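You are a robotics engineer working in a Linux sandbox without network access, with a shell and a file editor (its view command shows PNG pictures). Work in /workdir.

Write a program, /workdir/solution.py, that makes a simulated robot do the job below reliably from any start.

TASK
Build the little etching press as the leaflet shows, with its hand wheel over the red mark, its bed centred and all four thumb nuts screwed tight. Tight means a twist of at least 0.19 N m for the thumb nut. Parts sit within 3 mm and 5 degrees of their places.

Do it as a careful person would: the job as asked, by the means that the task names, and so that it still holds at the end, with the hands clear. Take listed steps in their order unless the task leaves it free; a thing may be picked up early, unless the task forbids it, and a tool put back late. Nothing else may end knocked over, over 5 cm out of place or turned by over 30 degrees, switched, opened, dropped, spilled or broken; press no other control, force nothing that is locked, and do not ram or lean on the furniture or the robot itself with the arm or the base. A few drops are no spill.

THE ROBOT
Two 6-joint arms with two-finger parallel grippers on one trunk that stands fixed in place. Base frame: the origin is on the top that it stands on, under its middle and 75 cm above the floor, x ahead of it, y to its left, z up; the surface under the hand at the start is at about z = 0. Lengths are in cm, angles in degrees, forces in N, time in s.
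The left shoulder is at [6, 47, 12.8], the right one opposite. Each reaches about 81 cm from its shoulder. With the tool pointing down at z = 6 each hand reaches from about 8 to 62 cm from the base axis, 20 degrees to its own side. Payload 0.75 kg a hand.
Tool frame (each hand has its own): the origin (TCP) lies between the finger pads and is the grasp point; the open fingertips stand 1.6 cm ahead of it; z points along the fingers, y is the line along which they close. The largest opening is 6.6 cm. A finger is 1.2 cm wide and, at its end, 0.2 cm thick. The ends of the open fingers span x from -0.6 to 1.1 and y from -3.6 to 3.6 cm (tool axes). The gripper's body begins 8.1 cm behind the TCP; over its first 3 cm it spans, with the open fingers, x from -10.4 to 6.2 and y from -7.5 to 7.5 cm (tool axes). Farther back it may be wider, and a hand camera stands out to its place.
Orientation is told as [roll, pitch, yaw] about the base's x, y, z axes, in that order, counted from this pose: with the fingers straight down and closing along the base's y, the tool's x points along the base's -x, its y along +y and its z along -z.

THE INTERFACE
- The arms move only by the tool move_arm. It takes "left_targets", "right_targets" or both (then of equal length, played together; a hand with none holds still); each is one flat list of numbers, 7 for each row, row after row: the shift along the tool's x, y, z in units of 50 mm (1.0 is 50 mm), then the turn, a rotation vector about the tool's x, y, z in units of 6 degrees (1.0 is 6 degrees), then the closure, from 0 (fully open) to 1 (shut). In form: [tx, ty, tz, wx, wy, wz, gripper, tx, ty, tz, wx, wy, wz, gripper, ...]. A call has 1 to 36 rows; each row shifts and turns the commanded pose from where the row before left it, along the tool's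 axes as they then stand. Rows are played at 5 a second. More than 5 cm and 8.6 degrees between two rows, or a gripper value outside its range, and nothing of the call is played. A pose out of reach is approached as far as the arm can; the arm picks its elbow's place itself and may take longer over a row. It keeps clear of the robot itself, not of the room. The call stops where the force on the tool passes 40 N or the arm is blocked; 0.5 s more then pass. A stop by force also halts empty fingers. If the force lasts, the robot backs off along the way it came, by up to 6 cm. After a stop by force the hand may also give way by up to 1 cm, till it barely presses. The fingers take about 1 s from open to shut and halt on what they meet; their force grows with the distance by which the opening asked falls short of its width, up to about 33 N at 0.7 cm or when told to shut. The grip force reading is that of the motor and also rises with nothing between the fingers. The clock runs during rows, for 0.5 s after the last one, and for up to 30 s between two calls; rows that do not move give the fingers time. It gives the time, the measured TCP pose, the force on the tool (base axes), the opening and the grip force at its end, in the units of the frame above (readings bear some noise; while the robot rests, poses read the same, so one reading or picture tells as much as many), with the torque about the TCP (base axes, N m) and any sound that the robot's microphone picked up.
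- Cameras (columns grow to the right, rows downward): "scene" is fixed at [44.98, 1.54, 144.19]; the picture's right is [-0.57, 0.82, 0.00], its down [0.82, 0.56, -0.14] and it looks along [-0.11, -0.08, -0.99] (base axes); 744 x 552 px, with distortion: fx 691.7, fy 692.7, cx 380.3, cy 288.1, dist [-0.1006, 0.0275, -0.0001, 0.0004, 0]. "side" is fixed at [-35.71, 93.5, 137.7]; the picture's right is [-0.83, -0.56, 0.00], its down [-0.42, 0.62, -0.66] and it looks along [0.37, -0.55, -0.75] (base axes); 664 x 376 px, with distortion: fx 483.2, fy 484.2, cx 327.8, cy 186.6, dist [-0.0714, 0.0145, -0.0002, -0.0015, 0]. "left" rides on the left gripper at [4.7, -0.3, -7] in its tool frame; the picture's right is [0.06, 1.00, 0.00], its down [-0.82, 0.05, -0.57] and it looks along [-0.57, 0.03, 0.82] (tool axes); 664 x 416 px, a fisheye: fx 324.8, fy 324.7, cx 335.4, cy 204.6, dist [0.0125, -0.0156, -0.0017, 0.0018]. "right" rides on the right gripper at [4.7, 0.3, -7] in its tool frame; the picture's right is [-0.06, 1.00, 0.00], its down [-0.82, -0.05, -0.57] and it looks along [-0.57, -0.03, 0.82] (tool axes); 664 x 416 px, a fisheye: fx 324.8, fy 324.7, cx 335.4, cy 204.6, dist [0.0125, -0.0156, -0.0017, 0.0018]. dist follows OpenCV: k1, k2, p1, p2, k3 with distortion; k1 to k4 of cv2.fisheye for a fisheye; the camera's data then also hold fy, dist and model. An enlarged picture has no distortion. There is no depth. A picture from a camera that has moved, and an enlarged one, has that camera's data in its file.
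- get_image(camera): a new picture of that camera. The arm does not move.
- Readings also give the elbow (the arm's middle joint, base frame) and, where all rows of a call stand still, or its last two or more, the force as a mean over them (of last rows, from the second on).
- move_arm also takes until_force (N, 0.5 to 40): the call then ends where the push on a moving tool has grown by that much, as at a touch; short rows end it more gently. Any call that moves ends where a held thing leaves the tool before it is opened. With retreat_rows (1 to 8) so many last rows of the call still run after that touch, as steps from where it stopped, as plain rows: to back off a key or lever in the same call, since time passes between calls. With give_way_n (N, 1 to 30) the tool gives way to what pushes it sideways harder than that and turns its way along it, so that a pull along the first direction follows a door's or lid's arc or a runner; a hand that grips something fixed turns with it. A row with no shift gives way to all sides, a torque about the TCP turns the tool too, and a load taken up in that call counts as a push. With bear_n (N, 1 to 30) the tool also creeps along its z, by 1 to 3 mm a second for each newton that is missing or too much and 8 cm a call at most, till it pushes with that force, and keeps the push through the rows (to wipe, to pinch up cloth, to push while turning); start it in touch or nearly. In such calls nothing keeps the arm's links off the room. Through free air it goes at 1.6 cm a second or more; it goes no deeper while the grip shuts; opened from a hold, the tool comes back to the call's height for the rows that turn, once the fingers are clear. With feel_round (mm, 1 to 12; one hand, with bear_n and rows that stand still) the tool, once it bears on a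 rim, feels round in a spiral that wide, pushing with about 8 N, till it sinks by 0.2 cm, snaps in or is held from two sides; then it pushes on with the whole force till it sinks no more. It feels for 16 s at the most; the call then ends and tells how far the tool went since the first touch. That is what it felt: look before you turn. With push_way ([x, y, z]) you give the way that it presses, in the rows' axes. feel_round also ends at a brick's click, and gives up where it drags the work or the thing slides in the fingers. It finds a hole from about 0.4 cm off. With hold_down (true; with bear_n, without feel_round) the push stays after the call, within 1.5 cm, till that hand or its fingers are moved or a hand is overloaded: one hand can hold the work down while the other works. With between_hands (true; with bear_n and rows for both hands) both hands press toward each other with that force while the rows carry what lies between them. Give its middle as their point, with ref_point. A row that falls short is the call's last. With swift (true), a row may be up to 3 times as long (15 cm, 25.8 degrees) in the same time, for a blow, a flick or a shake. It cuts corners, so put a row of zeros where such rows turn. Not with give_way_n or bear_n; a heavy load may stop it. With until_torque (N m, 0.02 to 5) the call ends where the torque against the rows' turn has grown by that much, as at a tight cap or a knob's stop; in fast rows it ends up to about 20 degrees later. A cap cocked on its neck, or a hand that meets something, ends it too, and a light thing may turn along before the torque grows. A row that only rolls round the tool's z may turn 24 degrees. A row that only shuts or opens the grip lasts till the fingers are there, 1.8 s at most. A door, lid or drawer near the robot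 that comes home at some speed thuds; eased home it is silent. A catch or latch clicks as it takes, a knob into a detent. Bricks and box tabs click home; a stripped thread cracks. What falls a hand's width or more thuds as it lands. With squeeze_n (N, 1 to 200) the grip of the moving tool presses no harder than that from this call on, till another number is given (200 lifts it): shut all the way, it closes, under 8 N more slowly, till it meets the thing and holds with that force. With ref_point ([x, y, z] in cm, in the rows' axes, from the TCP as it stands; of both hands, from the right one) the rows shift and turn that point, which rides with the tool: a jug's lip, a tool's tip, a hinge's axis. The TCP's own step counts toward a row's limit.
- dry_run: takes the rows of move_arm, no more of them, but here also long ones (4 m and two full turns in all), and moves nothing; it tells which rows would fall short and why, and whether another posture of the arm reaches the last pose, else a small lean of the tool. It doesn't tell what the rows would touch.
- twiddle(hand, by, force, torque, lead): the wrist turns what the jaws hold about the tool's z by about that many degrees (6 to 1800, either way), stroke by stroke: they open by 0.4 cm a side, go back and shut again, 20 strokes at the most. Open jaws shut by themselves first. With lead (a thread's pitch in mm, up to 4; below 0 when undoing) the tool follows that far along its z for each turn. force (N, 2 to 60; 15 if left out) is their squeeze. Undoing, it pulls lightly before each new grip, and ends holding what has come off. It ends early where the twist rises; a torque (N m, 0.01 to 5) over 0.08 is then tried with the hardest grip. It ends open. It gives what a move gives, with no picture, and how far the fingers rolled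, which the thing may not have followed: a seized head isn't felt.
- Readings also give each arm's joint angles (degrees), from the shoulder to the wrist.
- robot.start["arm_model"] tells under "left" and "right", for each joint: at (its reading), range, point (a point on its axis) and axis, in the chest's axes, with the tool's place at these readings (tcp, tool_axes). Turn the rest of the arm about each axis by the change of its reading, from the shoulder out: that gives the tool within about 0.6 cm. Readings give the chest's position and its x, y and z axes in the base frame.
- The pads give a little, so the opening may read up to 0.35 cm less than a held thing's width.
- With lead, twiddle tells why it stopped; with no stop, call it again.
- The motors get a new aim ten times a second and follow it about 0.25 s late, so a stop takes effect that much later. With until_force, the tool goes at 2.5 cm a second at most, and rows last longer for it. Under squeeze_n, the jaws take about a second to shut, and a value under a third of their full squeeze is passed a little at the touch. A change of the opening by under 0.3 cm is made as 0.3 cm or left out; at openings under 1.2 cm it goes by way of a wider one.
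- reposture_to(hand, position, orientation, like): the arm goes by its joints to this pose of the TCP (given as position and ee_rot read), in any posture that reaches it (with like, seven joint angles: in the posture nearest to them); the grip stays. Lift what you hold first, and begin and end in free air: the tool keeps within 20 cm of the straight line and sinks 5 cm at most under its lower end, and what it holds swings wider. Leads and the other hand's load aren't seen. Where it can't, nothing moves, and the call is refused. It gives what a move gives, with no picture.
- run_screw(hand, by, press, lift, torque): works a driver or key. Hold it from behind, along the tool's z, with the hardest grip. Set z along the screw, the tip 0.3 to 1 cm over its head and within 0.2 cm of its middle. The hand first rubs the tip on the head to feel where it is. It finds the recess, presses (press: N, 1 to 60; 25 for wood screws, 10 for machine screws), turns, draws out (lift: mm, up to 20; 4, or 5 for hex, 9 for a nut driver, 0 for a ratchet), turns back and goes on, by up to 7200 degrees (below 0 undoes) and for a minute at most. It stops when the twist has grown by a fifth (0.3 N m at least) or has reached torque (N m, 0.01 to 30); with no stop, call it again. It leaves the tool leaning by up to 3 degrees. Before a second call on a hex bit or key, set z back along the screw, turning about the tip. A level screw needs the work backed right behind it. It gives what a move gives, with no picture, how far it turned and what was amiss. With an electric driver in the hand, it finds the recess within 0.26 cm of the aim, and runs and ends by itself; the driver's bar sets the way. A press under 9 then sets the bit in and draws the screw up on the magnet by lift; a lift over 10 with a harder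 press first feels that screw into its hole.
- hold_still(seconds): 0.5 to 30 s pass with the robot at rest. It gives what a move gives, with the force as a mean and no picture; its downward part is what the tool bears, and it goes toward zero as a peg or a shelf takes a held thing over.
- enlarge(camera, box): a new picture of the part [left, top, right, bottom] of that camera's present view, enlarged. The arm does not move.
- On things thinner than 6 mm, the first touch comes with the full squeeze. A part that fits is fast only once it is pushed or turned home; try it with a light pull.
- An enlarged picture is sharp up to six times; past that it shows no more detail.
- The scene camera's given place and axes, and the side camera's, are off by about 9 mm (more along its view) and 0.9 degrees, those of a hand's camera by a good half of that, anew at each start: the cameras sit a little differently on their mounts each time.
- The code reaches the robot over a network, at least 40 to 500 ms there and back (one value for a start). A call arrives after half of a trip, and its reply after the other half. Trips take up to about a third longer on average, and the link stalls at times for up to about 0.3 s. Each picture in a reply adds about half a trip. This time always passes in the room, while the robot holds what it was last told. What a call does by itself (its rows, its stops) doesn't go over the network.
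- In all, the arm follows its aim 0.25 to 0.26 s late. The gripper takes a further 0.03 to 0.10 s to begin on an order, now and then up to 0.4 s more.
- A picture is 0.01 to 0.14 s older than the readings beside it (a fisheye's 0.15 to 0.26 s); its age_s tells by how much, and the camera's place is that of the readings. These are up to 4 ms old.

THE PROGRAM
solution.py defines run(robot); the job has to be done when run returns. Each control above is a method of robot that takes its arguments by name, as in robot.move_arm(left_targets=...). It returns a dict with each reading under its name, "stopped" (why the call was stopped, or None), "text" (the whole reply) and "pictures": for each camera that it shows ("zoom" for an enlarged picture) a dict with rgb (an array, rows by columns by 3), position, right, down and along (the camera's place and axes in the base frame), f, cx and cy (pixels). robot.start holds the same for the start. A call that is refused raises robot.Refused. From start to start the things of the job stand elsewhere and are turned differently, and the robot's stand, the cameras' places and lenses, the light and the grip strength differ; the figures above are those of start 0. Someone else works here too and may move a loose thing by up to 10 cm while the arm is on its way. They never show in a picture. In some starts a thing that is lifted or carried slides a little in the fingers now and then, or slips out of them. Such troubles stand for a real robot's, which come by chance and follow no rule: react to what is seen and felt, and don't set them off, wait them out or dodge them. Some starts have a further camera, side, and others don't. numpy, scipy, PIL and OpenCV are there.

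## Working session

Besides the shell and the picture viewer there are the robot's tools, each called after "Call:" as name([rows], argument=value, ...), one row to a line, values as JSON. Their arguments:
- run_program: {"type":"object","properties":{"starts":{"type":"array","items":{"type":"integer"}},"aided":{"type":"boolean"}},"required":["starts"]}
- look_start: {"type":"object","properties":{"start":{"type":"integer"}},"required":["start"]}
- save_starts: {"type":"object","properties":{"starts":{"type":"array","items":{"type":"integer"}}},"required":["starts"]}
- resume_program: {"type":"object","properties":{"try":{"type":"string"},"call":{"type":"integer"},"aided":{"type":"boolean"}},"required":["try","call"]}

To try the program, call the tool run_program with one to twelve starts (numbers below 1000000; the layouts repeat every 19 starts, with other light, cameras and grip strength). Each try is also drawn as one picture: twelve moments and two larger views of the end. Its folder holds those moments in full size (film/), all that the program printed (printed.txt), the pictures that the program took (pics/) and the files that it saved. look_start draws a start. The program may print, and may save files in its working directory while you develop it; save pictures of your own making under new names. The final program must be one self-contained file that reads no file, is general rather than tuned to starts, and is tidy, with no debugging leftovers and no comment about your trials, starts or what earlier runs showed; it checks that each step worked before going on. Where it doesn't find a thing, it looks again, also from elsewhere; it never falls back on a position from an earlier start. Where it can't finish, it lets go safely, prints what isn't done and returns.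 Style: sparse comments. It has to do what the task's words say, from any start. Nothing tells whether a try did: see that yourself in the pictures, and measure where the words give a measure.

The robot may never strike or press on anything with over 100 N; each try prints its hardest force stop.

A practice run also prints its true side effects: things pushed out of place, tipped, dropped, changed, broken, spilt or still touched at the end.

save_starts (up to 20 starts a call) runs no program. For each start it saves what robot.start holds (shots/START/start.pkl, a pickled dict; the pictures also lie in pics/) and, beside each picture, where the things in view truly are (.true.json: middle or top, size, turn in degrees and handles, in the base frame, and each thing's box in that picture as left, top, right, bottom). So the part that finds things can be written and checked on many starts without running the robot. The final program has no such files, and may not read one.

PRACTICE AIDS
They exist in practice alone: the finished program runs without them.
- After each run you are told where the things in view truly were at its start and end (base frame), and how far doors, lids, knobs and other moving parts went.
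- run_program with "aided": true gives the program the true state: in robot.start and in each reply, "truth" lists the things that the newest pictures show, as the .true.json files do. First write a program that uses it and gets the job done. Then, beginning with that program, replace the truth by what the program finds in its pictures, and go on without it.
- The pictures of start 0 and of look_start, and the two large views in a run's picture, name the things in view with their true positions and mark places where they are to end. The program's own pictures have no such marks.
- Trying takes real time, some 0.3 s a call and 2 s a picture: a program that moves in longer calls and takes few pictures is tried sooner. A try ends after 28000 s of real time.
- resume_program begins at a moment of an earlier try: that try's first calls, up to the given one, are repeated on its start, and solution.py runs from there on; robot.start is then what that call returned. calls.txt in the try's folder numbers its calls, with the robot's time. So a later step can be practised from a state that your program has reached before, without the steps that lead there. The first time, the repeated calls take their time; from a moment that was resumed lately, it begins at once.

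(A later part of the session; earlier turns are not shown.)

```bash
cd /workdir && cat src/60_job.py
```

```text
# ---------------------------------------------------------------- the job

class Unfinished(Exception):
    """The job cannot go on."""


class Load:
    """What a hand holds; grasp is the tool's pose in the part's frame."""

    def __init__(self, arm, thing, grasp, width):
        self.arm, self.thing, self.grasp, self.width = arm, thing, grasp, width

    @property
    def pose(self):
        return self.arm.pose @ inv(self.grasp)


class Job:
    def __init__(self, robot):
        self.link = Link(robot)
        self.arms = [Arm(self.link, name) for name in ("left", "right")]
        self.space = Space(self.arms)
        self.seats = leaflet()
        self.load, self.out, self.failures = None, set(self.arms), []

    # moving about

    def carried(self, arm):
        shape = hand_shape(round(arm.read("grip_width"), 1))
        if self.load and self.load.arm is arm:
            shape = Shape().include(shape, frame()).include(self.load.thing.shape, inv(self.load.grasp))
        return shape

    def travel(self, arm, T):
        for other in self.out - {arm}:
            self.park(other)
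        self.out.add(arm)
        self.go(arm, T)

    def go(self, arm, T):
        goal = arm.body.joints(T)[0]
        path = self.space.route(arm, self.carried(arm), goal) if np.isfinite(goal).all() else None
        if path is None:
            raise Stopped("no free way")
        arm.bias[:] = 0
        arm.follow(path)

    def park(self, arm):
        self.go(arm, frame((33, 42 * arm.side, 25), DOWN))
        self.out.discard(arm)

    def back_off(self, arm):
        """Straight up, as far as the arm reaches, till it is over everything."""
        arm.order, T = None, arm.pose
        lowest = apply(T, self.carried(arm).hull)[:, 2].min()
        path = arm.body.joints([shifted(T, h * Z) for h in np.arange(0.5, max(CRUISE - lowest, 1), 0.5)])
        path = path[np.cumprod(path[:, 2] > 12) > 0]
        try:
            if len(path):
                arm.follow(path, 1.5)
        except Stopped:
            pass

    # looking round

    def vantage(self, arm, point, spin, out, aside):
        for lean in range(0, 40, 5):
            R = rot(Z * heading(point - arm.shoulder)) @ rot([aside, -out - lean, 0]) @ rot(Z * spin) @ DOWN
            T = frame(point - R @ (arm.body.camera[:3, 3] + [-8, 0, 22.5]), R)
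            T[2, 3] = max(T[2, 3], 17.5)
            if self.space.room(arm, arm.body.joints(T))[0] > 0 and self.space.clearance(hand_shape(OPEN), T)[0] > 1:
                return T
        raise Stopped("no such view")

    def spot_base(self, view):
        """Looks for the base by its red mark, and where it is expected."""
        fits, eye = [], view.T[:3, 3]
        for _ in range(0 if self.space.B is None else 3):
            fits.append(Fit([view], BASE.shape, self.space.B, loose(0.5, 2.5), eye))
            if fits[-1].score > 0.55:
                break
        else:
            chart = Chart([view])
            for (x, y, yaw), more in itertools.product(chart.guesses(MARK, MARK.rests[0], chart.shown, 4), (0, 180)):
                T = frame((x, y, PLATE), rot(Z * (yaw + more))) @ frame(6.8 * Y)
                fits.append(Fit([view], BASE.shape, T, loose((0.5, 0.5, 1), (3, 3, 6)), np.array([x, y, PLATE])))
        for fit in sorted(fits, key=lambda fit: -fit.score)[:1]:
            fit = Fit([view], BASE.shape, fit.T, loose(0.5, 2.0), eye, search=False)
            if fit.score > 0.5 and fit.count > 90:
                return fit
        return None

    def calibrate(self, arm, settled):
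        """Views the base from all round, which gives the arm's true geometry. Returns the views."""
        space, views = self.space, []
        angles = [(0, 5, 0), (70, 30, 0), (140, 15, 25), (60, 10, -25), (-60, 35, 15), (-130, 10, -20), (-50, 10, 28)]
        angles += list(RNG.uniform((-150, 0, -28), (150, 35, 28), (14, 3)))
        for i, (spin, out, aside) in enumerate(angles):
            guess = np.array([32, 6 * arm.side, PLATE]) + min(i, 6) * RNG.uniform(-2, 2, 3) * [1, 2, 0]
            try:
                self.travel(arm, self.vantage(arm, (guess if space.B is None else space.B[:3, 3]) + 3 * Z, spin, out, aside))
            except Stopped:
                continue
            views.append(arm.look())
            fit = self.spot_base(views[-1])
            if fit:
                B = frame((*fit.T[:2, 3], PLATE), rot(Z * heading(fit.T[:3, 0]))) if space.B is None else space.B
                space.B = arm.body.learn(views[-1].q, views[-1].T, fit, B, settled)
            if arm.body.agreed >= 7:
                return [arm.mount(view, view.q) for view in views]
        raise Unfinished("the press's base was not found")

    def survey(self, arm, cells, views=(), height=23):
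        """Takes pictures till all the cells have been seen well."""
        space, views = self.space, list(views)

        def worth(view):
            return ramp(view.sharpness(cells, space.stand + space.placed()[:1]), 0.55, 0.8)

        seen, options, chosen = np.max([np.zeros(len(cells))] + [worth(view) for view in views], 0), [], []
        for cell in cells[RNG.integers(len(cells), size=260)]:
            R = rot(Z * heading(cell - arm.shoulder)) @ rot(Y * RNG.uniform(-12, 25)) @ rot(Z * RNG.uniform(0, 360)) @ DOWN
            reach = np.clip(norm((cell - arm.shoulder)[:2]) + RNG.uniform(-8, 8), 22, 46)
            T = frame(arm.shoulder * [1, 1, 0] + reach * unit((cell - arm.shoulder) * [1, 1, 0]) + height * Z, R)
            q = arm.body.joints(T)[0]
            if space.room(arm, q)[0] > 0.5 and space.clearance(hand_shape(OPEN), T)[0] > 1:
                options.append((T, worth(arm.mount(arm.lens, q))))
        while options and len(chosen) < 9:
            T, gain = max(options, key=lambda option: np.maximum(option[1] - seen, 0).sum())
            if np.maximum(gain - seen, 0).sum() < 3:
                break
            chosen.append(T)
            seen = np.maximum(seen, gain)
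        while chosen:
            T = chosen.pop(np.argmin(norm((arm.body.joints(chosen) - arm.q) * [2, 1, 1, 1, 1, 1])))
            try:
                self.travel(arm, T)
                views.append(arm.look())
            except Stopped:
                self.back_off(arm)
        return views

    def cells(self, arm):
        P = np.array([(x, y, 1.0) for x in range(0, 57, 2) for y in range(-59, 60, 2)])
        return P[(P[:, 1] * arm.side > -8) & (self.space.stand[0][0].distance(P * [1, 1, 0.3]) > 0.5)
                 & ((P[:, 0] > 10) | (np.abs(P[:, 1]) < 45)) & self.space.table[Chart.cell(P)]]

    def note(self, chart, kind):
        """Adds the parts of a kind that the chart shows and that are not known yet."""
        space = self.space
        for form in filter(None, (kind.cradled, kind)):
            missing = kind.count - sum(thing.kind is kind for thing in space.things)
            area = space.table & (chart.grid[..., 0] > -1)
            known = space.placed() + space.cradles * (form is kind)
            for fit in chart.find(form, missing, area, space.heights, known) if missing else ():
                space.things.append(Thing(kind, fit.T, form is not kind))
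                space.cradles += [(kind.cradle, fit.T)] * (form is not kind)
                reach = apply(fit.T, kind.shape.hull)
                space.far, space.outer = max(space.far, reach[:, 0].max() + 2), max(space.outer, np.abs(reach[:, 1]).max() + 4.5)

    def explore(self):
        views = []
        for arm in self.arms:
            arm.grip(OPEN)
        for arm in self.arms[::-1]:
            views += self.survey(arm, self.cells(arm), self.calibrate(arm, settled=self.space.B is not None))
        self.stock(Chart(views))

    def stock(self, chart):
        space = self.space
        space.table, mat = chart.ground(space.B)
        space.heights = np.where(chart.apart([(BASE.shape, space.B)]) == 0, PLATE, MAT * mat)
        for kind in KINDS:
            self.note(chart, kind)

    def search(self, kind, near=None):
        """Looks for a missing part, first round where it was and then everywhere."""
        space = self.space
        known = sum(thing.kind is kind for thing in space.things)
        arms = sorted(self.arms, key=lambda arm: 0 if near is None else norm(near - arm.shoulder))
        rounds = [(arm, height, 200) for height in (22, 18) for arm in arms]
        for arm, height, radius in ([] if near is None else [(arms[0], 18, 13)]) + rounds:
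            cells = self.cells(arm)
            cells = cells if near is None else cells[norm(cells - near) < radius]
            if len(cells):
                arm.grip(OPEN)
                self.note(Chart(self.survey(arm, cells, height=height)), kind)
            if sum(thing.kind is kind for thing in space.things) > known:
                return

    # close looks

    def refind(self, arm, thing):
        """Renews a loose part's pose from the hand's camera."""
        space, kind = self.space, thing.kind
        arm.grip(OPEN)
        chart = Chart(arm.study(apply(thing.T, kind.shape.hull)))
        hints = [thing.T, thing.T @ frame(R=rot(180 * X * (kind in (BLOCK, NUT))))]
        near = norm(chart.grid - thing.T[:3, 3] * [1, 1, 0]) < 3.5
        fits = chart.find(kind, 1, near, space.heights, space.placed([thing]), hints)
        if fits and fits[0].score > 0.42:
            thing.T = fits[0].T
        else:
            self.lost(thing)

    def lost(self, thing):
        self.space.things.remove(thing)
        self.search(thing.kind, thing.T[:3, 3] * [1, 1, 0])

    def base_seen(self, views):
        """The motion from where the base should be to where these views put it."""
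        space = self.space
        others = space.placed()[1:] + ([(self.load.thing.shape, self.load.pose)] if self.load else [])
        fit = Fit(views, BASE.shape, space.B, loose(0.06, 0.2), views[0].T[:3, 3], others, search=False)
        return fit.T @ inv(space.B) if fit.score > 0.35 else frame()

    def inspect(self):
        """Renews the pose of the load in the fingers. Returns the views, or None if it is not seen there."""
        load, arm = self.load, self.load.arm
        shape, pad = load.thing.shape, apply(arm.pose, (PAD, 0, 0.9))
        views = arm.study(apply(load.pose, shape.hull))
        fits = [Fit(views, shape, load.pose, loose((0.2, 0.08, 0.2), (1.5, 3, 1.5), arm.pose), pad)]
        for tip in (0, 12, -12, 25, -25, 40, -40) * (fits[0].score < 0.5):
            T = twist(np.r_[O, arm.pose[:3, 1] * tip], pad) @ load.pose
            fits.append(Fit(views, shape, T, loose((0.7, 0.1, 0.4), (2, 6, 2), arm.pose), pad))
        best = max(fits, key=lambda fit: fit.score)
        if best.score < 0.35:
            return None
        load.grasp = inv(best.T) @ arm.pose
        return views

    def check_seat(self, arm, thing, seat):
        """Looks whether the part has come to rest in its seat, or else where it is."""
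        space, shape, place = self.space, thing.shape, thing.T
        arm.grip(OPEN)
        views = arm.study(apply(place, shape.hull))
        error = self.base_seen(views)
        others = [(other, error @ T) for other, T in space.placed([thing])]
        best = Fit(views, shape, error @ place, loose(seat.play, 0.7), others=others)
        if best.score < 0.6:
            rivals = [Fit(views, shape, shifted(error @ place, rise * Z), loose((0.2, 0.2, 0.3), 4.0), others=others)
                      for rise in np.arange(0, seat.entry + 0.7, 0.6)]
            best = max([best] + [fit for fit in rivals if fit.score > best.score + 0.07], key=lambda fit: fit.score)
        thing.T = inv(error) @ best.T
        miss = gap(thing.T, place)
        if best.score < 0.3:
            self.lost(thing)
        elif norm(miss[:3] * [1, 1, 0.4 if seat.kind is NUT else 1]) < 0.24 and norm(miss[3:5] if seat.kind is NUT else miss[3:]) < 3.5:
            thing.seated, seat.thing = True, thing

    # handling

    def holds(self):
        """Whether the load is still between the fingers; if not, it is looked for."""
        load = self.load
        if load.arm.read("grip_width") > load.width - 0.75:
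            return True
        self.load = None
        self.back_off(load.arm)
        self.search(load.thing.kind, load.pose[:3, 3] * [1, 1, 0])
        return False

    def pick(self, move):
        arm, thing = move.arm, move.stop.thing
        tips = corners((0, -move.opening / 2, TIP), (1, move.opening / 2, TIP))
        arm.grip(move.opening)
        top = apply(thing.T, thing.shape.hull)[:, 2].max() - apply(move.above(0), tips)[:, 2].min()
        over = move.above(min(top, 3.0) + 0.5)
        arm.trim()
        arm.glide(over)
        arm.settle(over, tips, (0.15, 0.15, 0.3))
        arm.trim()
        arm.glide(move.above(move.rise), 1.0)
        arm.settle(move.above(move.rise), tips, (0.25, 0.25, 0.15), 2)
        width = arm.grip(0)
        held = inv(arm.pose) @ thing.T
        if abs(width + 0.1 - move.width) < 0.45:
            held[1, 3] = 0
            self.load = Load(arm, thing, inv(held), move.width)
            self.space.things.remove(thing)
        else:
            self.failures.append((arm, move.above(0)))
            arm.grip(move.opening)
        arm.bias[:] = 0
        arm.glide(move.hover, 1.2)

    def release(self, move):
        load, self.load = self.load, None
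        load.thing.T = load.pose
        self.space.things.append(load.thing)
        load.arm.grip(move.opening)
        load.arm.bias[:] = 0
        here = load.arm.pose
        load.arm.glide(shifted(here, (move.hover[2, 3] - here[2, 3]) * Z), 1.2)

    def put_down(self, move):
        arm, hull = move.arm, apply(inv(move.tool), self.load.thing.shape.hull)
        arm.trim()
        arm.glide(move.above(0.9))
        arm.settle(move.above(0.9), hull, (0.3, 0.3, 0.25))
        arm.trim()
        arm.glide(move.above(-0.15), 0.6)
        self.release(move)

    def insert(self, move, error):
        """Lines the load up over its seat and lowers it. Returns whether it went in."""
        arm, seat, shape = move.arm, move.stop.seat, self.load.thing.shape
        low = apply(move.pose, shape.hull)[:, 2] < move.pose[2, 3] - 0.2
        points = apply(inv(move.tool), shape.hull[low] * [0.75, 0.75, 1])

        def lower(height, speed):
            arm.trim()
            arm.glide(error @ move.above(height), speed)
            return (apply(arm.pose, points) - apply(error @ move.above(height), points)).mean(0)[2] < 0.5

        lower(seat.entry + 0.35, 1.5)
        arm.settle(error @ move.above(seat.entry + 0.35), points, (0.07, 0.07, 0.22), 12)
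        if lower(max(seat.entry - 1.0, move.rise), 0.4):
            if seat.entry - 1.0 < move.rise or lower(move.rise, 0.7) or seat.threaded:
                return True
        self.failures.append((arm, move.above(0)))
        arm.bias[:] = 0
        arm.glide(move.hover, 1.2)
        return False

    def fill(self, seat):
        space, looked, error = self.space, None, frame()
        self.failures = []
        for _ in range(45):
            things = [thing for thing in space.things if thing.kind is seat.kind and not thing.seated]
            if self.load and not self.holds():
                continue
            if not self.load and not things:
                self.search(seat.kind)
                continue
            moves = Plan(space, seat, things, self.load, self.failures).moves
            if not moves:
                raise Unfinished(f"no way was found to bring a {seat.kind.name} to its place")
            move, arm = moves[0], moves[0].arm
            try:
                subject = move.stop.thing or self.load
                if looked is not subject or not alike(move.hover, arm.pose):
                    self.travel(arm, move.hover)
                    looked = subject
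                    if not self.load:
                        self.refind(arm, subject)
                    elif self.holds():
                        views = self.inspect()
                        error = self.base_seen(views) if views and move.stop.seat else frame()
                    continue
                looked = None
                if not self.load:
                    self.pick(move)
                elif not move.stop.seat:
                    self.put_down(move)
                elif self.insert(move, error):
                    thing = self.load.thing
                    self.release(move)
                    thing.T = move.pose
                    self.check_seat(arm, thing, seat)
                    if seat.thing:
                        return
            except Stopped:
                looked = None
                self.failures.append((arm, move.above(0)))
                self.back_off(arm)
        raise Unfinished(f"a {seat.kind.name} would not go into its place")

    def build(self):
        self.explore()
        for seat in self.seats:
            self.fill(seat)
            if seat.kind is NUT:
                self.tighten(seat)

    def finish(self):
        for arm in self.arms:
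            try:
                self.park(arm)
            except Stopped:
                self.back_off(arm)


def run(robot):
    job = Job(robot)
    try:
        job.build()
    except (Unfinished, Stopped) as trouble:
        left = [seat.kind.name for seat in job.seats if not seat.thing]
        print(f"Not finished: {trouble}. Not in place: {', '.join(left)}.")
    job.finish()
```

```bash
cd /workdir && cat dev/trace.py dev/p_screw.py dev/off.py dev/build.py
```

```text
import pickle, time, traceback
np.set_printoptions(precision=2, suppress=True, linewidth=220)
class Dev: job = None; depth = 0; fits = []; n = 0; f = None; pics = 0
def log(*a):
    if Dev.f is None: Dev.f = open('log.txt', 'w')
    print(f"{Dev.job.link.last['clock'] if Dev.job else 0:6.0f} c{Dev.n}", ' ' * Dev.depth, *a, file=Dev.f, flush=True)
def pose_s(T): return f"{T[:3, 3]} yaw{heading(T[:3, 0]):.0f} tilt{angle(T[:3, 2], Z):.1f}"
_fit = Fit.__init__
def fit_init(self, *a, **k): _fit(self, *a, **k); Dev.fits.append(self)
Fit.__init__ = fit_init
import resource
_call = Link.call
def call(self, control, **k):
    r = _call(self, control, **k); Dev.n += 1
    if r.get('stopped') or any('out of reach' in key for key in r): log('STOP', control, r.get('stopped'), [key for key in r if 'reach' in key])
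    for key in r:
        if 'sound' in key or 'heard' in key: log('SOUND', r[key])
    return r
Link.call = call
def draw(v, fits):
    im = np.ascontiguousarray(v.rgb[..., ::-1]).copy()
    for f in fits:
        t = Trace(v, f.shape, f.T, f.T[:3, 3], f.others)
        if len(t.uv) > 3:
            for u, o, s in zip(t.uv, *t.measure(3)): cv2.circle(im, tuple((u * 16).round().astype(int)), 20, (0, 255, 0) if s > .4 and abs(o) < 1 else (255, 0, 255), -1, cv2.LINE_AA, 4)
    return im
def pack(v): return dict(png=cv2.imencode('.png', v.rgb)[1], T=v.T, f=v.f, c=v.c, dist=v.dist, fisheye=v.fisheye, blind=[(s.hull[:, 1].__abs__().min() * 2, T) for s, T in v.blind])
def kind_of(shape): return [k.name for k in KINDS + (BASE,) if k.shape is shape][0]
def report(tag, fits):
    best = {}
    for f in fits:
        if f.shape not in best or f.score > best[f.shape].score: best[f.shape] = f
    for s, f in best.items(): log(f'  fit {kind_of(s)} {f.score:.2f} n{f.count} d{gap(f.T, f.start)} all', *[f'{g.score:.2f}' for g in fits if g.shape is s][:14])
    views = max((f.views for f in fits), key=len, default=[])
    if views:
        name = f'v{Dev.n:04d}_{tag}'
        cv2.imwrite(name + '.jpg', np.vstack([draw(v, best.values()) for v in views[:2]]))
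        pickle.dump(dict(views=[pack(v) for v in views], fits=[dict(kind=kind_of(f.shape), T=f.T, start=f.start, score=f.score, others=[(kind_of(s), T) for s, T in f.others if any(k.shape is s for k in KINDS + (BASE,))]) for f in best.values()]), open(name + '.pkl', 'wb'))
def wrap(cls, name, before=None, after=None, fits=False):
    inner = getattr(cls, name)
    def outer(self, *a, **k):
        if before: log(name, before(self, *a, **k))
        n = len(Dev.fits); Dev.depth += 1
        try: r = inner(self, *a, **k)
        except Exception as e: log(name, 'RAISED', repr(e)); raise
        finally: Dev.depth -= 1
        if fits: report(name, Dev.fits[n:]); del Dev.fits[n:]
        if after: log(name, '->', after(self, r, *a, **k))
        return r
    setattr(cls, name, outer)
def mv(m): return f"{m.arm.name} ({m.pose[0, 3]:.1f},{m.pose[1, 3]:.1f},{m.pose[2, 3]:.1f}) l{angle(m.hover[:3, 2], -Z):.0f} e{m.arm.body.joints(m.hover)[0, 2]:.0f} r{m.rise:.2f} o{m.opening}"
_job = Job.__init__
def job_init(self, robot):
    Dev.start = dict(robot.start, pictures={k: dict(v, rgb=np.zeros_like(v['rgb'])[:, :, :1].astype(np.uint8).copy()) for k, v in robot.start['pictures'].items() if k in ('left', 'right')})
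    _job(self, robot); Dev.job = self
Job.__init__ = job_init
def save(job):
    sp = job.space; Dev.fits.clear()
    d = dict(last={k: v for k, v in job.link.last.items() if k != 'pictures'}, start=Dev.start, n=Dev.n,
        arms=[dict(x=a.body.x, sightings=a.body.sightings, **{k: getattr(a, k) for k in ('closure', 'order', 'aim', 'way', 'bias')}) for a in job.arms],
        out=[a in job.out for a in job.arms], space={k: getattr(sp, k) for k in ('B', 'outer', 'far')}, table=np.packbits(sp.table), heights=np.round(sp.heights * 10).astype(np.uint8),
        things=[(t.kind.name, t.T, t.seated) for t in sp.things], cradles=[([k.name for k in CRADLES if CRADLES[k] is s][0], T) for s, T in sp.cradles],
        seats=[sp.things.index(s.thing) if s.thing else None for s in job.seats],
        load=job.load and (job.arms.index(job.load.arm), job.load.thing.kind.name, job.load.grasp, job.load.width))
    pickle.dump(d, open(f'ck{Dev.n:04d}.pkl', 'wb'))
def restore(robot, file):
    d = pickle.load(open(file, 'rb')); K = {k.name: k for k in KINDS}
    class Old: start = d['start']
    job = Job(Old); sp = job.space; Dev.start = d['start']; Dev.n = d['n']
    job.link.robot = robot; job.link.last.update(d['last']); job.link.last.update({k: v for k, v in robot.start.items() if k != 'pictures'})
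    for a, e in zip(job.arms, d['arms']): a.body.set(e.pop('x')); a.body.sightings = e.pop('sightings'); a.__dict__.update(e)
    job.out = {a for a, o in zip(job.arms, d['out']) if o}; sp.__dict__.update(d['space'])
    sp.table = np.unpackbits(d['table']).reshape(Chart.SIZE) > 0; sp.heights = d['heights'] / 10
    for name, T, seated in d['things']: sp.things.append(Thing(K[name], T)); sp.things[-1].seated = seated
    sp.cradles = [(CRADLES[K[n]], T) for n, T in d['cradles']]
    for s, i in zip(job.seats, d['seats']): s.thing = None if i is None else sp.things[i]
    if d['load']: i, name, g, w = d['load']; job.load = Load(job.arms[i], Thing(K[name], frame()), g, w)
    return job
wrap(Job, 'fill', lambda s, seat: (save(s), f'======== {seat.kind.name} {seat.T[:3, 3]} cpu{time.process_time():.0f} MB{resource.getrusage(0).ru_maxrss >> 10}')[1])
wrap(Job, 'calibrate', None, lambda s, r, arm, settled: f'{arm.name} {len(r)} views x {arm.body.x} B {pose_s(s.space.B)}')
wrap(Job, 'spot_base', None, lambda s, r, v: (Dev.fits.clear(), r and f'{r.score:.2f} n{r.count}')[1])
wrap(Job, 'survey', None, lambda s, r, *a, **k: len(r))
wrap(Job, 'search', lambda s, kind, near=None: f'SEARCH {kind.name} {near}')
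wrap(Job, 'back_off', lambda s, arm: f'BACK {arm.name}')
wrap(Job, 'go')
wrap(Job, 'refind', None, lambda s, r, arm, t: pose_s(t.T), True)
wrap(Job, 'inspect', None, lambda s, r: f'{r is not None} held {inv(s.load.grasp)[:3, 3]} w{s.load.arm.read("grip_width")}', True)
wrap(Job, 'base_seen', None, lambda s, r, v: gap(r @ s.space.B @ frame(10 * Z), s.space.B @ frame(10 * Z)), True)
wrap(Job, 'check_seat', None, lambda s, r, arm, t, seat: f'{"SEATED" if t.seated else "NOT SEATED"} {(inv(s.space.B) @ t.T)[:3, 3] - seat.T[:3, 3]}', True)
wrap(Job, 'pick', lambda s, m: mv(m), lambda s, r, m: f'{"ok" if s.load else "MISSED"} w{m.arm.read("grip_width")}')
wrap(Job, 'put_down', lambda s, m: mv(m))
wrap(Job, 'insert', lambda s, m, e: mv(m), lambda s, r, m, e: 'in' if r else 'BLOCKED')
wrap(Arm, 'glide', None, lambda s, r, T, *a, **k: f'z{T[2, 3]:.2f} miss {gap(T, s.pose)} F{np.array(s.read("wrist_force"))}')
wrap(Plan, '__init__', None, lambda s, r, *a: f'plan {s.cost:.1f} ' + ' | '.join(mv(m) for m in s.moves))
_find = Chart.find
def find(self, kind, count, area, heights, known, hints=()):
    n = len(Dev.fits); r = _find(self, kind, count, area, heights, known, hints)
    if not hints:
        rest = max([f.score for f in Dev.fits[n:] if all(norm(f.T[:2, 3] - g.T[:2, 3]) > 2 for g in r)] + [0])
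        log('find', kind.name, f'next {rest:.2f}', *[f'| {f.score:.2f} {pose_s(f.T)}' for f in r]); del Dev.fits[n:]
        im = self.rgb[..., ::-1].astype(np.uint8).copy(); im[~area] //= 3
        for m, c in ((heights > 0, (255, 0, 0)), (self.apart(list(known) + [(kind.shape, f.T) for f in r]) == 0, (0, 0, 255))): cv2.drawContours(im, cv2.findContours(m.astype(np.uint8), cv2.RETR_LIST, cv2.CHAIN_APPROX_NONE)[0], -1, c, 1)
        cv2.imwrite(f'chart{Dev.n:04d}.jpg', im[::-1, ::-1])
    return r
Chart.find = find
_run = run
RESUME = None
def resumed(robot):
    job = restore(robot, RESUME)
    try:
        for seat in job.seats:
            if not seat.thing: job.fill(seat)
            if seat.kind is NUT and not getattr(seat, 'tight', False): job.tighten(seat)
    except (Unfinished, Stopped) as e: log('UNFINISHED', e); print('UNFINISHED', e)
    job.finish()
def run(robot):
    try: (resumed if RESUME else _run)(robot)
    except Exception: log(traceback.format_exc()); print('CRASH', traceback.format_exc()[-600:])
    log('END', time.process_time())
RESUME = '/workdir/runs/011_start3/ck0730.pkl'
def tighten(self, seat):
    thing = seat.thing; k = self.seats.index(seat) - len(self.seats) + 4
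    arm = min(self.arms, key=lambda arm: norm(thing.T[:3, 3] - arm.shoulder))
    R = rot(Z * (heading(thing.T[:3, 3] - arm.shoulder) + 150)) @ DOWN
    def st(tag): log(tag, f'j6 {arm.q[5]:.1f} aim {arm.aim[5]:.1f} w {arm.read("grip_width")} g {arm.read("gripper_force")} F', arm.read('wrist_force'), arm.read('ft_torque'), 'tcp-nut', arm.pose[:3, 3] - thing.T[:3, 3])
    def see():
        views = arm.study(apply(thing.T, NUT.shape.hull))
        fit = Fit(views, NUT.shape, thing.T, loose((0.15, 0.15, 0.2), 1.0)); report('nut', [fit])
        if fit.score > 0.35: thing.T = fit.T
        log('NUT', (inv(self.space.B) @ fit.T)[:3, 3] - [*seat.T[:2, 3], NUT_SEAT], f'{fit.score:.2f} tilt {angle(fit.T[:3, 2], Z):.1f} yaw {heading(fit.T[:3, 0]) % 30:.1f}')
    def place(dz=0):
        T = frame(thing.T[:3, 3] + (1.3 + dz) * Z, R)
        arm.trim(); arm.glide(T); arm.settle(T, [O], (0.12, 0.12, 0.15))
    def turn(*a, **kw):
        try: arm.roll(*a, **kw); return True
        except Stopped: return False
    arm.grip(3.6)
    self.travel(arm, frame(thing.T[:3, 3] + 4 * Z, R)); see(); place(); see()
    for i in range(14):
        place(); arm.grip(0, squeeze_n=10); st('shut')
        ok = turn(285, until_torque=0.12); st('rolled')
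        if not ok: break
        arm.grip(3.6); arm.roll(-285); see()
    arm.grip(3.6); st('opened'); arm.roll(-150 - arm.q[5]); see(); place(); see()
    arm.grip(0, squeeze_n=200); st('hard')
    if k == 0:
        for i in range(14): turn(2.5); st('step')
    elif k == 1:
        turn(70, 2, until_torque=0.3); st('tight')
    elif k == 2:
        turn(100, 3, until_torque=0.3); st('tight')
        arm.grip(3.6); arm.roll(-150 - arm.q[5]); see(); place(); arm.grip(0, squeeze_n=200); st('hard')
        turn(100, 3, until_torque=0.3); st('tight')
    else:
        for i in range(30): turn(5); st('step')
    arm.grip(3.6); st('opened'); see()
    if k in (1, 2):
        arm.roll(-arm.q[5]); arm.grip(0); st('hard')
        for i in range(8): turn(-1.5); st('undo')
        for i in range(10): turn(1.5); st('redo')
        arm.grip(3.6); see()
    arm.bias[:] = 0; arm.glide(shifted(arm.pose, 3 * Z))
Job.tighten = tighten
import pickle, sys, time, glob
for f in sorted(glob.glob('/workdir/src/*.py')): exec(compile(open(f).read(), f, 'exec'))
np.set_printoptions(precision=2, suppress=True, linewidth=200)
def mkview(e, file):
    T = e['T']
    v = View(dict(rgb=cv2.imread(file)[..., ::-1], position=T[:3, 3], right=T[:3, 0], down=T[:3, 1], along=T[:3, 2], f=e['f'][0], fy=e['f'][1], cx=e['c'][0], cy=e['c'][1], dist=e['dist'], model='fisheye' if e['fisheye'] else None))
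    if e.get('mount') is not None: v.blind = [(finger_shape(e.get('w', OPEN)), inv(e['mount']))]
    return v
def load8(run):
    D = pickle.load(open(f'/workdir/runs/{run}/log.pkl', 'rb'))
    return D, {e['name']: (e, mkview(e, f"/workdir/runs/{run}/{e['name']}.png")) for e in D['log'] if 'T' in e}
def bgr(v, scale=1): return cv2.resize(np.ascontiguousarray(v.rgb[..., ::-1]), None, fx=scale, fy=scale, interpolation=cv2.INTER_CUBIC)
def overlay(v, shape, T, others=(), scale=1, im=None, r=20):
    if im is None: im = bgr(v, scale)
    t = Trace(v, shape, T, T[:3, 3], others)
    if len(t.uv) < 4: return im
    o, s = t.measure(3)
    for u, oo, ss in zip(t.uv, o, s):
        cv2.circle(im, tuple((((u + .5) * scale - .5) * 16).round().astype(int)), r, (0, 255, 0) if ss > .4 and abs(oo) < 1 else (255, 0, 255), -1, cv2.LINE_AA, 4)
    return im
def mont(ims, ncol, out='/workdir/pics/m.png', scale=1):
    ims = [cv2.resize(i, None, fx=scale, fy=scale, interpolation=cv2.INTER_AREA) for i in ims]
    H = max(i.shape[0] for i in ims); W = max(i.shape[1] for i in ims)
    ims = [cv2.copyMakeBorder(i, 0, H - i.shape[0], 0, W - i.shape[1], 0) for i in ims]
    while len(ims) % ncol: ims.append(np.zeros_like(ims[0]))
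    cv2.imwrite(out, np.vstack([np.hstack(ims[i:i + ncol]) for i in range(0, len(ims), ncol)]))
import json, os, re
def jview(f):
    d = json.load(open(f[:-4] + '.json')); d['rgb'] = cv2.imread(f)[..., ::-1]; return View(d)
def unpack(e):
    T = e['T']
    v = View(dict(rgb=cv2.imdecode(e['png'], 1), position=T[:3, 3], right=T[:3, 0], down=T[:3, 1], along=T[:3, 2], f=e['f'][0], fy=e['f'][1], cx=e['c'][0], cy=e['c'][1], dist=e['dist'], model='fisheye' if e['fisheye'] else None))
    v.blind = [(finger_shape(round(w, 1)), T) for w, T in e['blind']]
    return v
NAMES = {'bearing block': BLOCK, 'lower press roller': LOWER, 'thin bed roller': THIN, 'spacer sleeve': SLEEVE, 'press bed': BED, 'top press roller': TOP, 'bridge bar': BAR, 'thumb nut': NUT}
def layout(s):
    out = []
    for f in glob.glob(f'/workdir/shots/{s % 19}/**/*.true.json', recursive=True):
        d = json.load(open(f)); d = d if isinstance(d, list) else d.get('things', d)
        for t in d:
            if t['name'] in NAMES and all(norm(np.subtract(t['centre'], u['centre'])) > .5 for u in out): out.append(t)
    return out
def old_job(run, ck=None):
    d = pickle.load(open(ck or sorted(glob.glob(f'/workdir/runs/{run}/ck*.pkl'))[0], 'rb'))
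    class Old: start = d['start']
    job = Job(Old)
    for a, e in zip(job.arms, d['arms']): a.body.set(e['x'])
    job.space.B = d['space']['B']
    return job, d
def survey_of(run):
    job, d = old_job(run); s = int(run.split('start')[1])
    n = sum('get_image' in l for l in open(f'/workdir/runs/{run}/calls.txt').readlines()[:d['n']])
    views = []
    for f in [f for f in sorted(glob.glob(f'/workdir/runs/{run}/pics/*.png')) if '/000_' not in f][:n]:
        v = jview(f); arm = job.arms['right' in f]
        v.q = inverse(shifted(v.T @ inv(arm.body.stated), -arm.shoulder), arm.lengths)[0]
        views.append(arm.mount(v, v.q))
    truth = layout(s); low = [t for t in truth if t['name'].startswith('lower')][0]['centre']
    M = job.space.B @ inv(frame((round(low[0] - 32.85) + 27.85, low[1] - 18.5, 2)))
    return job, views, [(NAMES[t['name']], apply(M, t['centre']), t.get('tilt', 0)) for t in truth]
SURVEYS = ['011_start0', '011_start3', '011_start13', '011_start17'] + [f'014_start{s}' for s in (20, 25, 27, 28, 30, 34)]
import glob, sys
files = sorted(glob.glob('/workdir/src/*.py'))
extra = sys.argv[1:]
if extra and extra[0].startswith('--upto='):
    n = extra.pop(0)[7:]; files = [f for f in files if f.split('/')[-1][:2] <= n]
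open('/workdir/solution.py', 'w').write('\n'.join(open(f).read().rstrip('\n') + '\n' for f in files + extra))
compile(open('/workdir/solution.py').read(), 'solution.py', 'exec')
```

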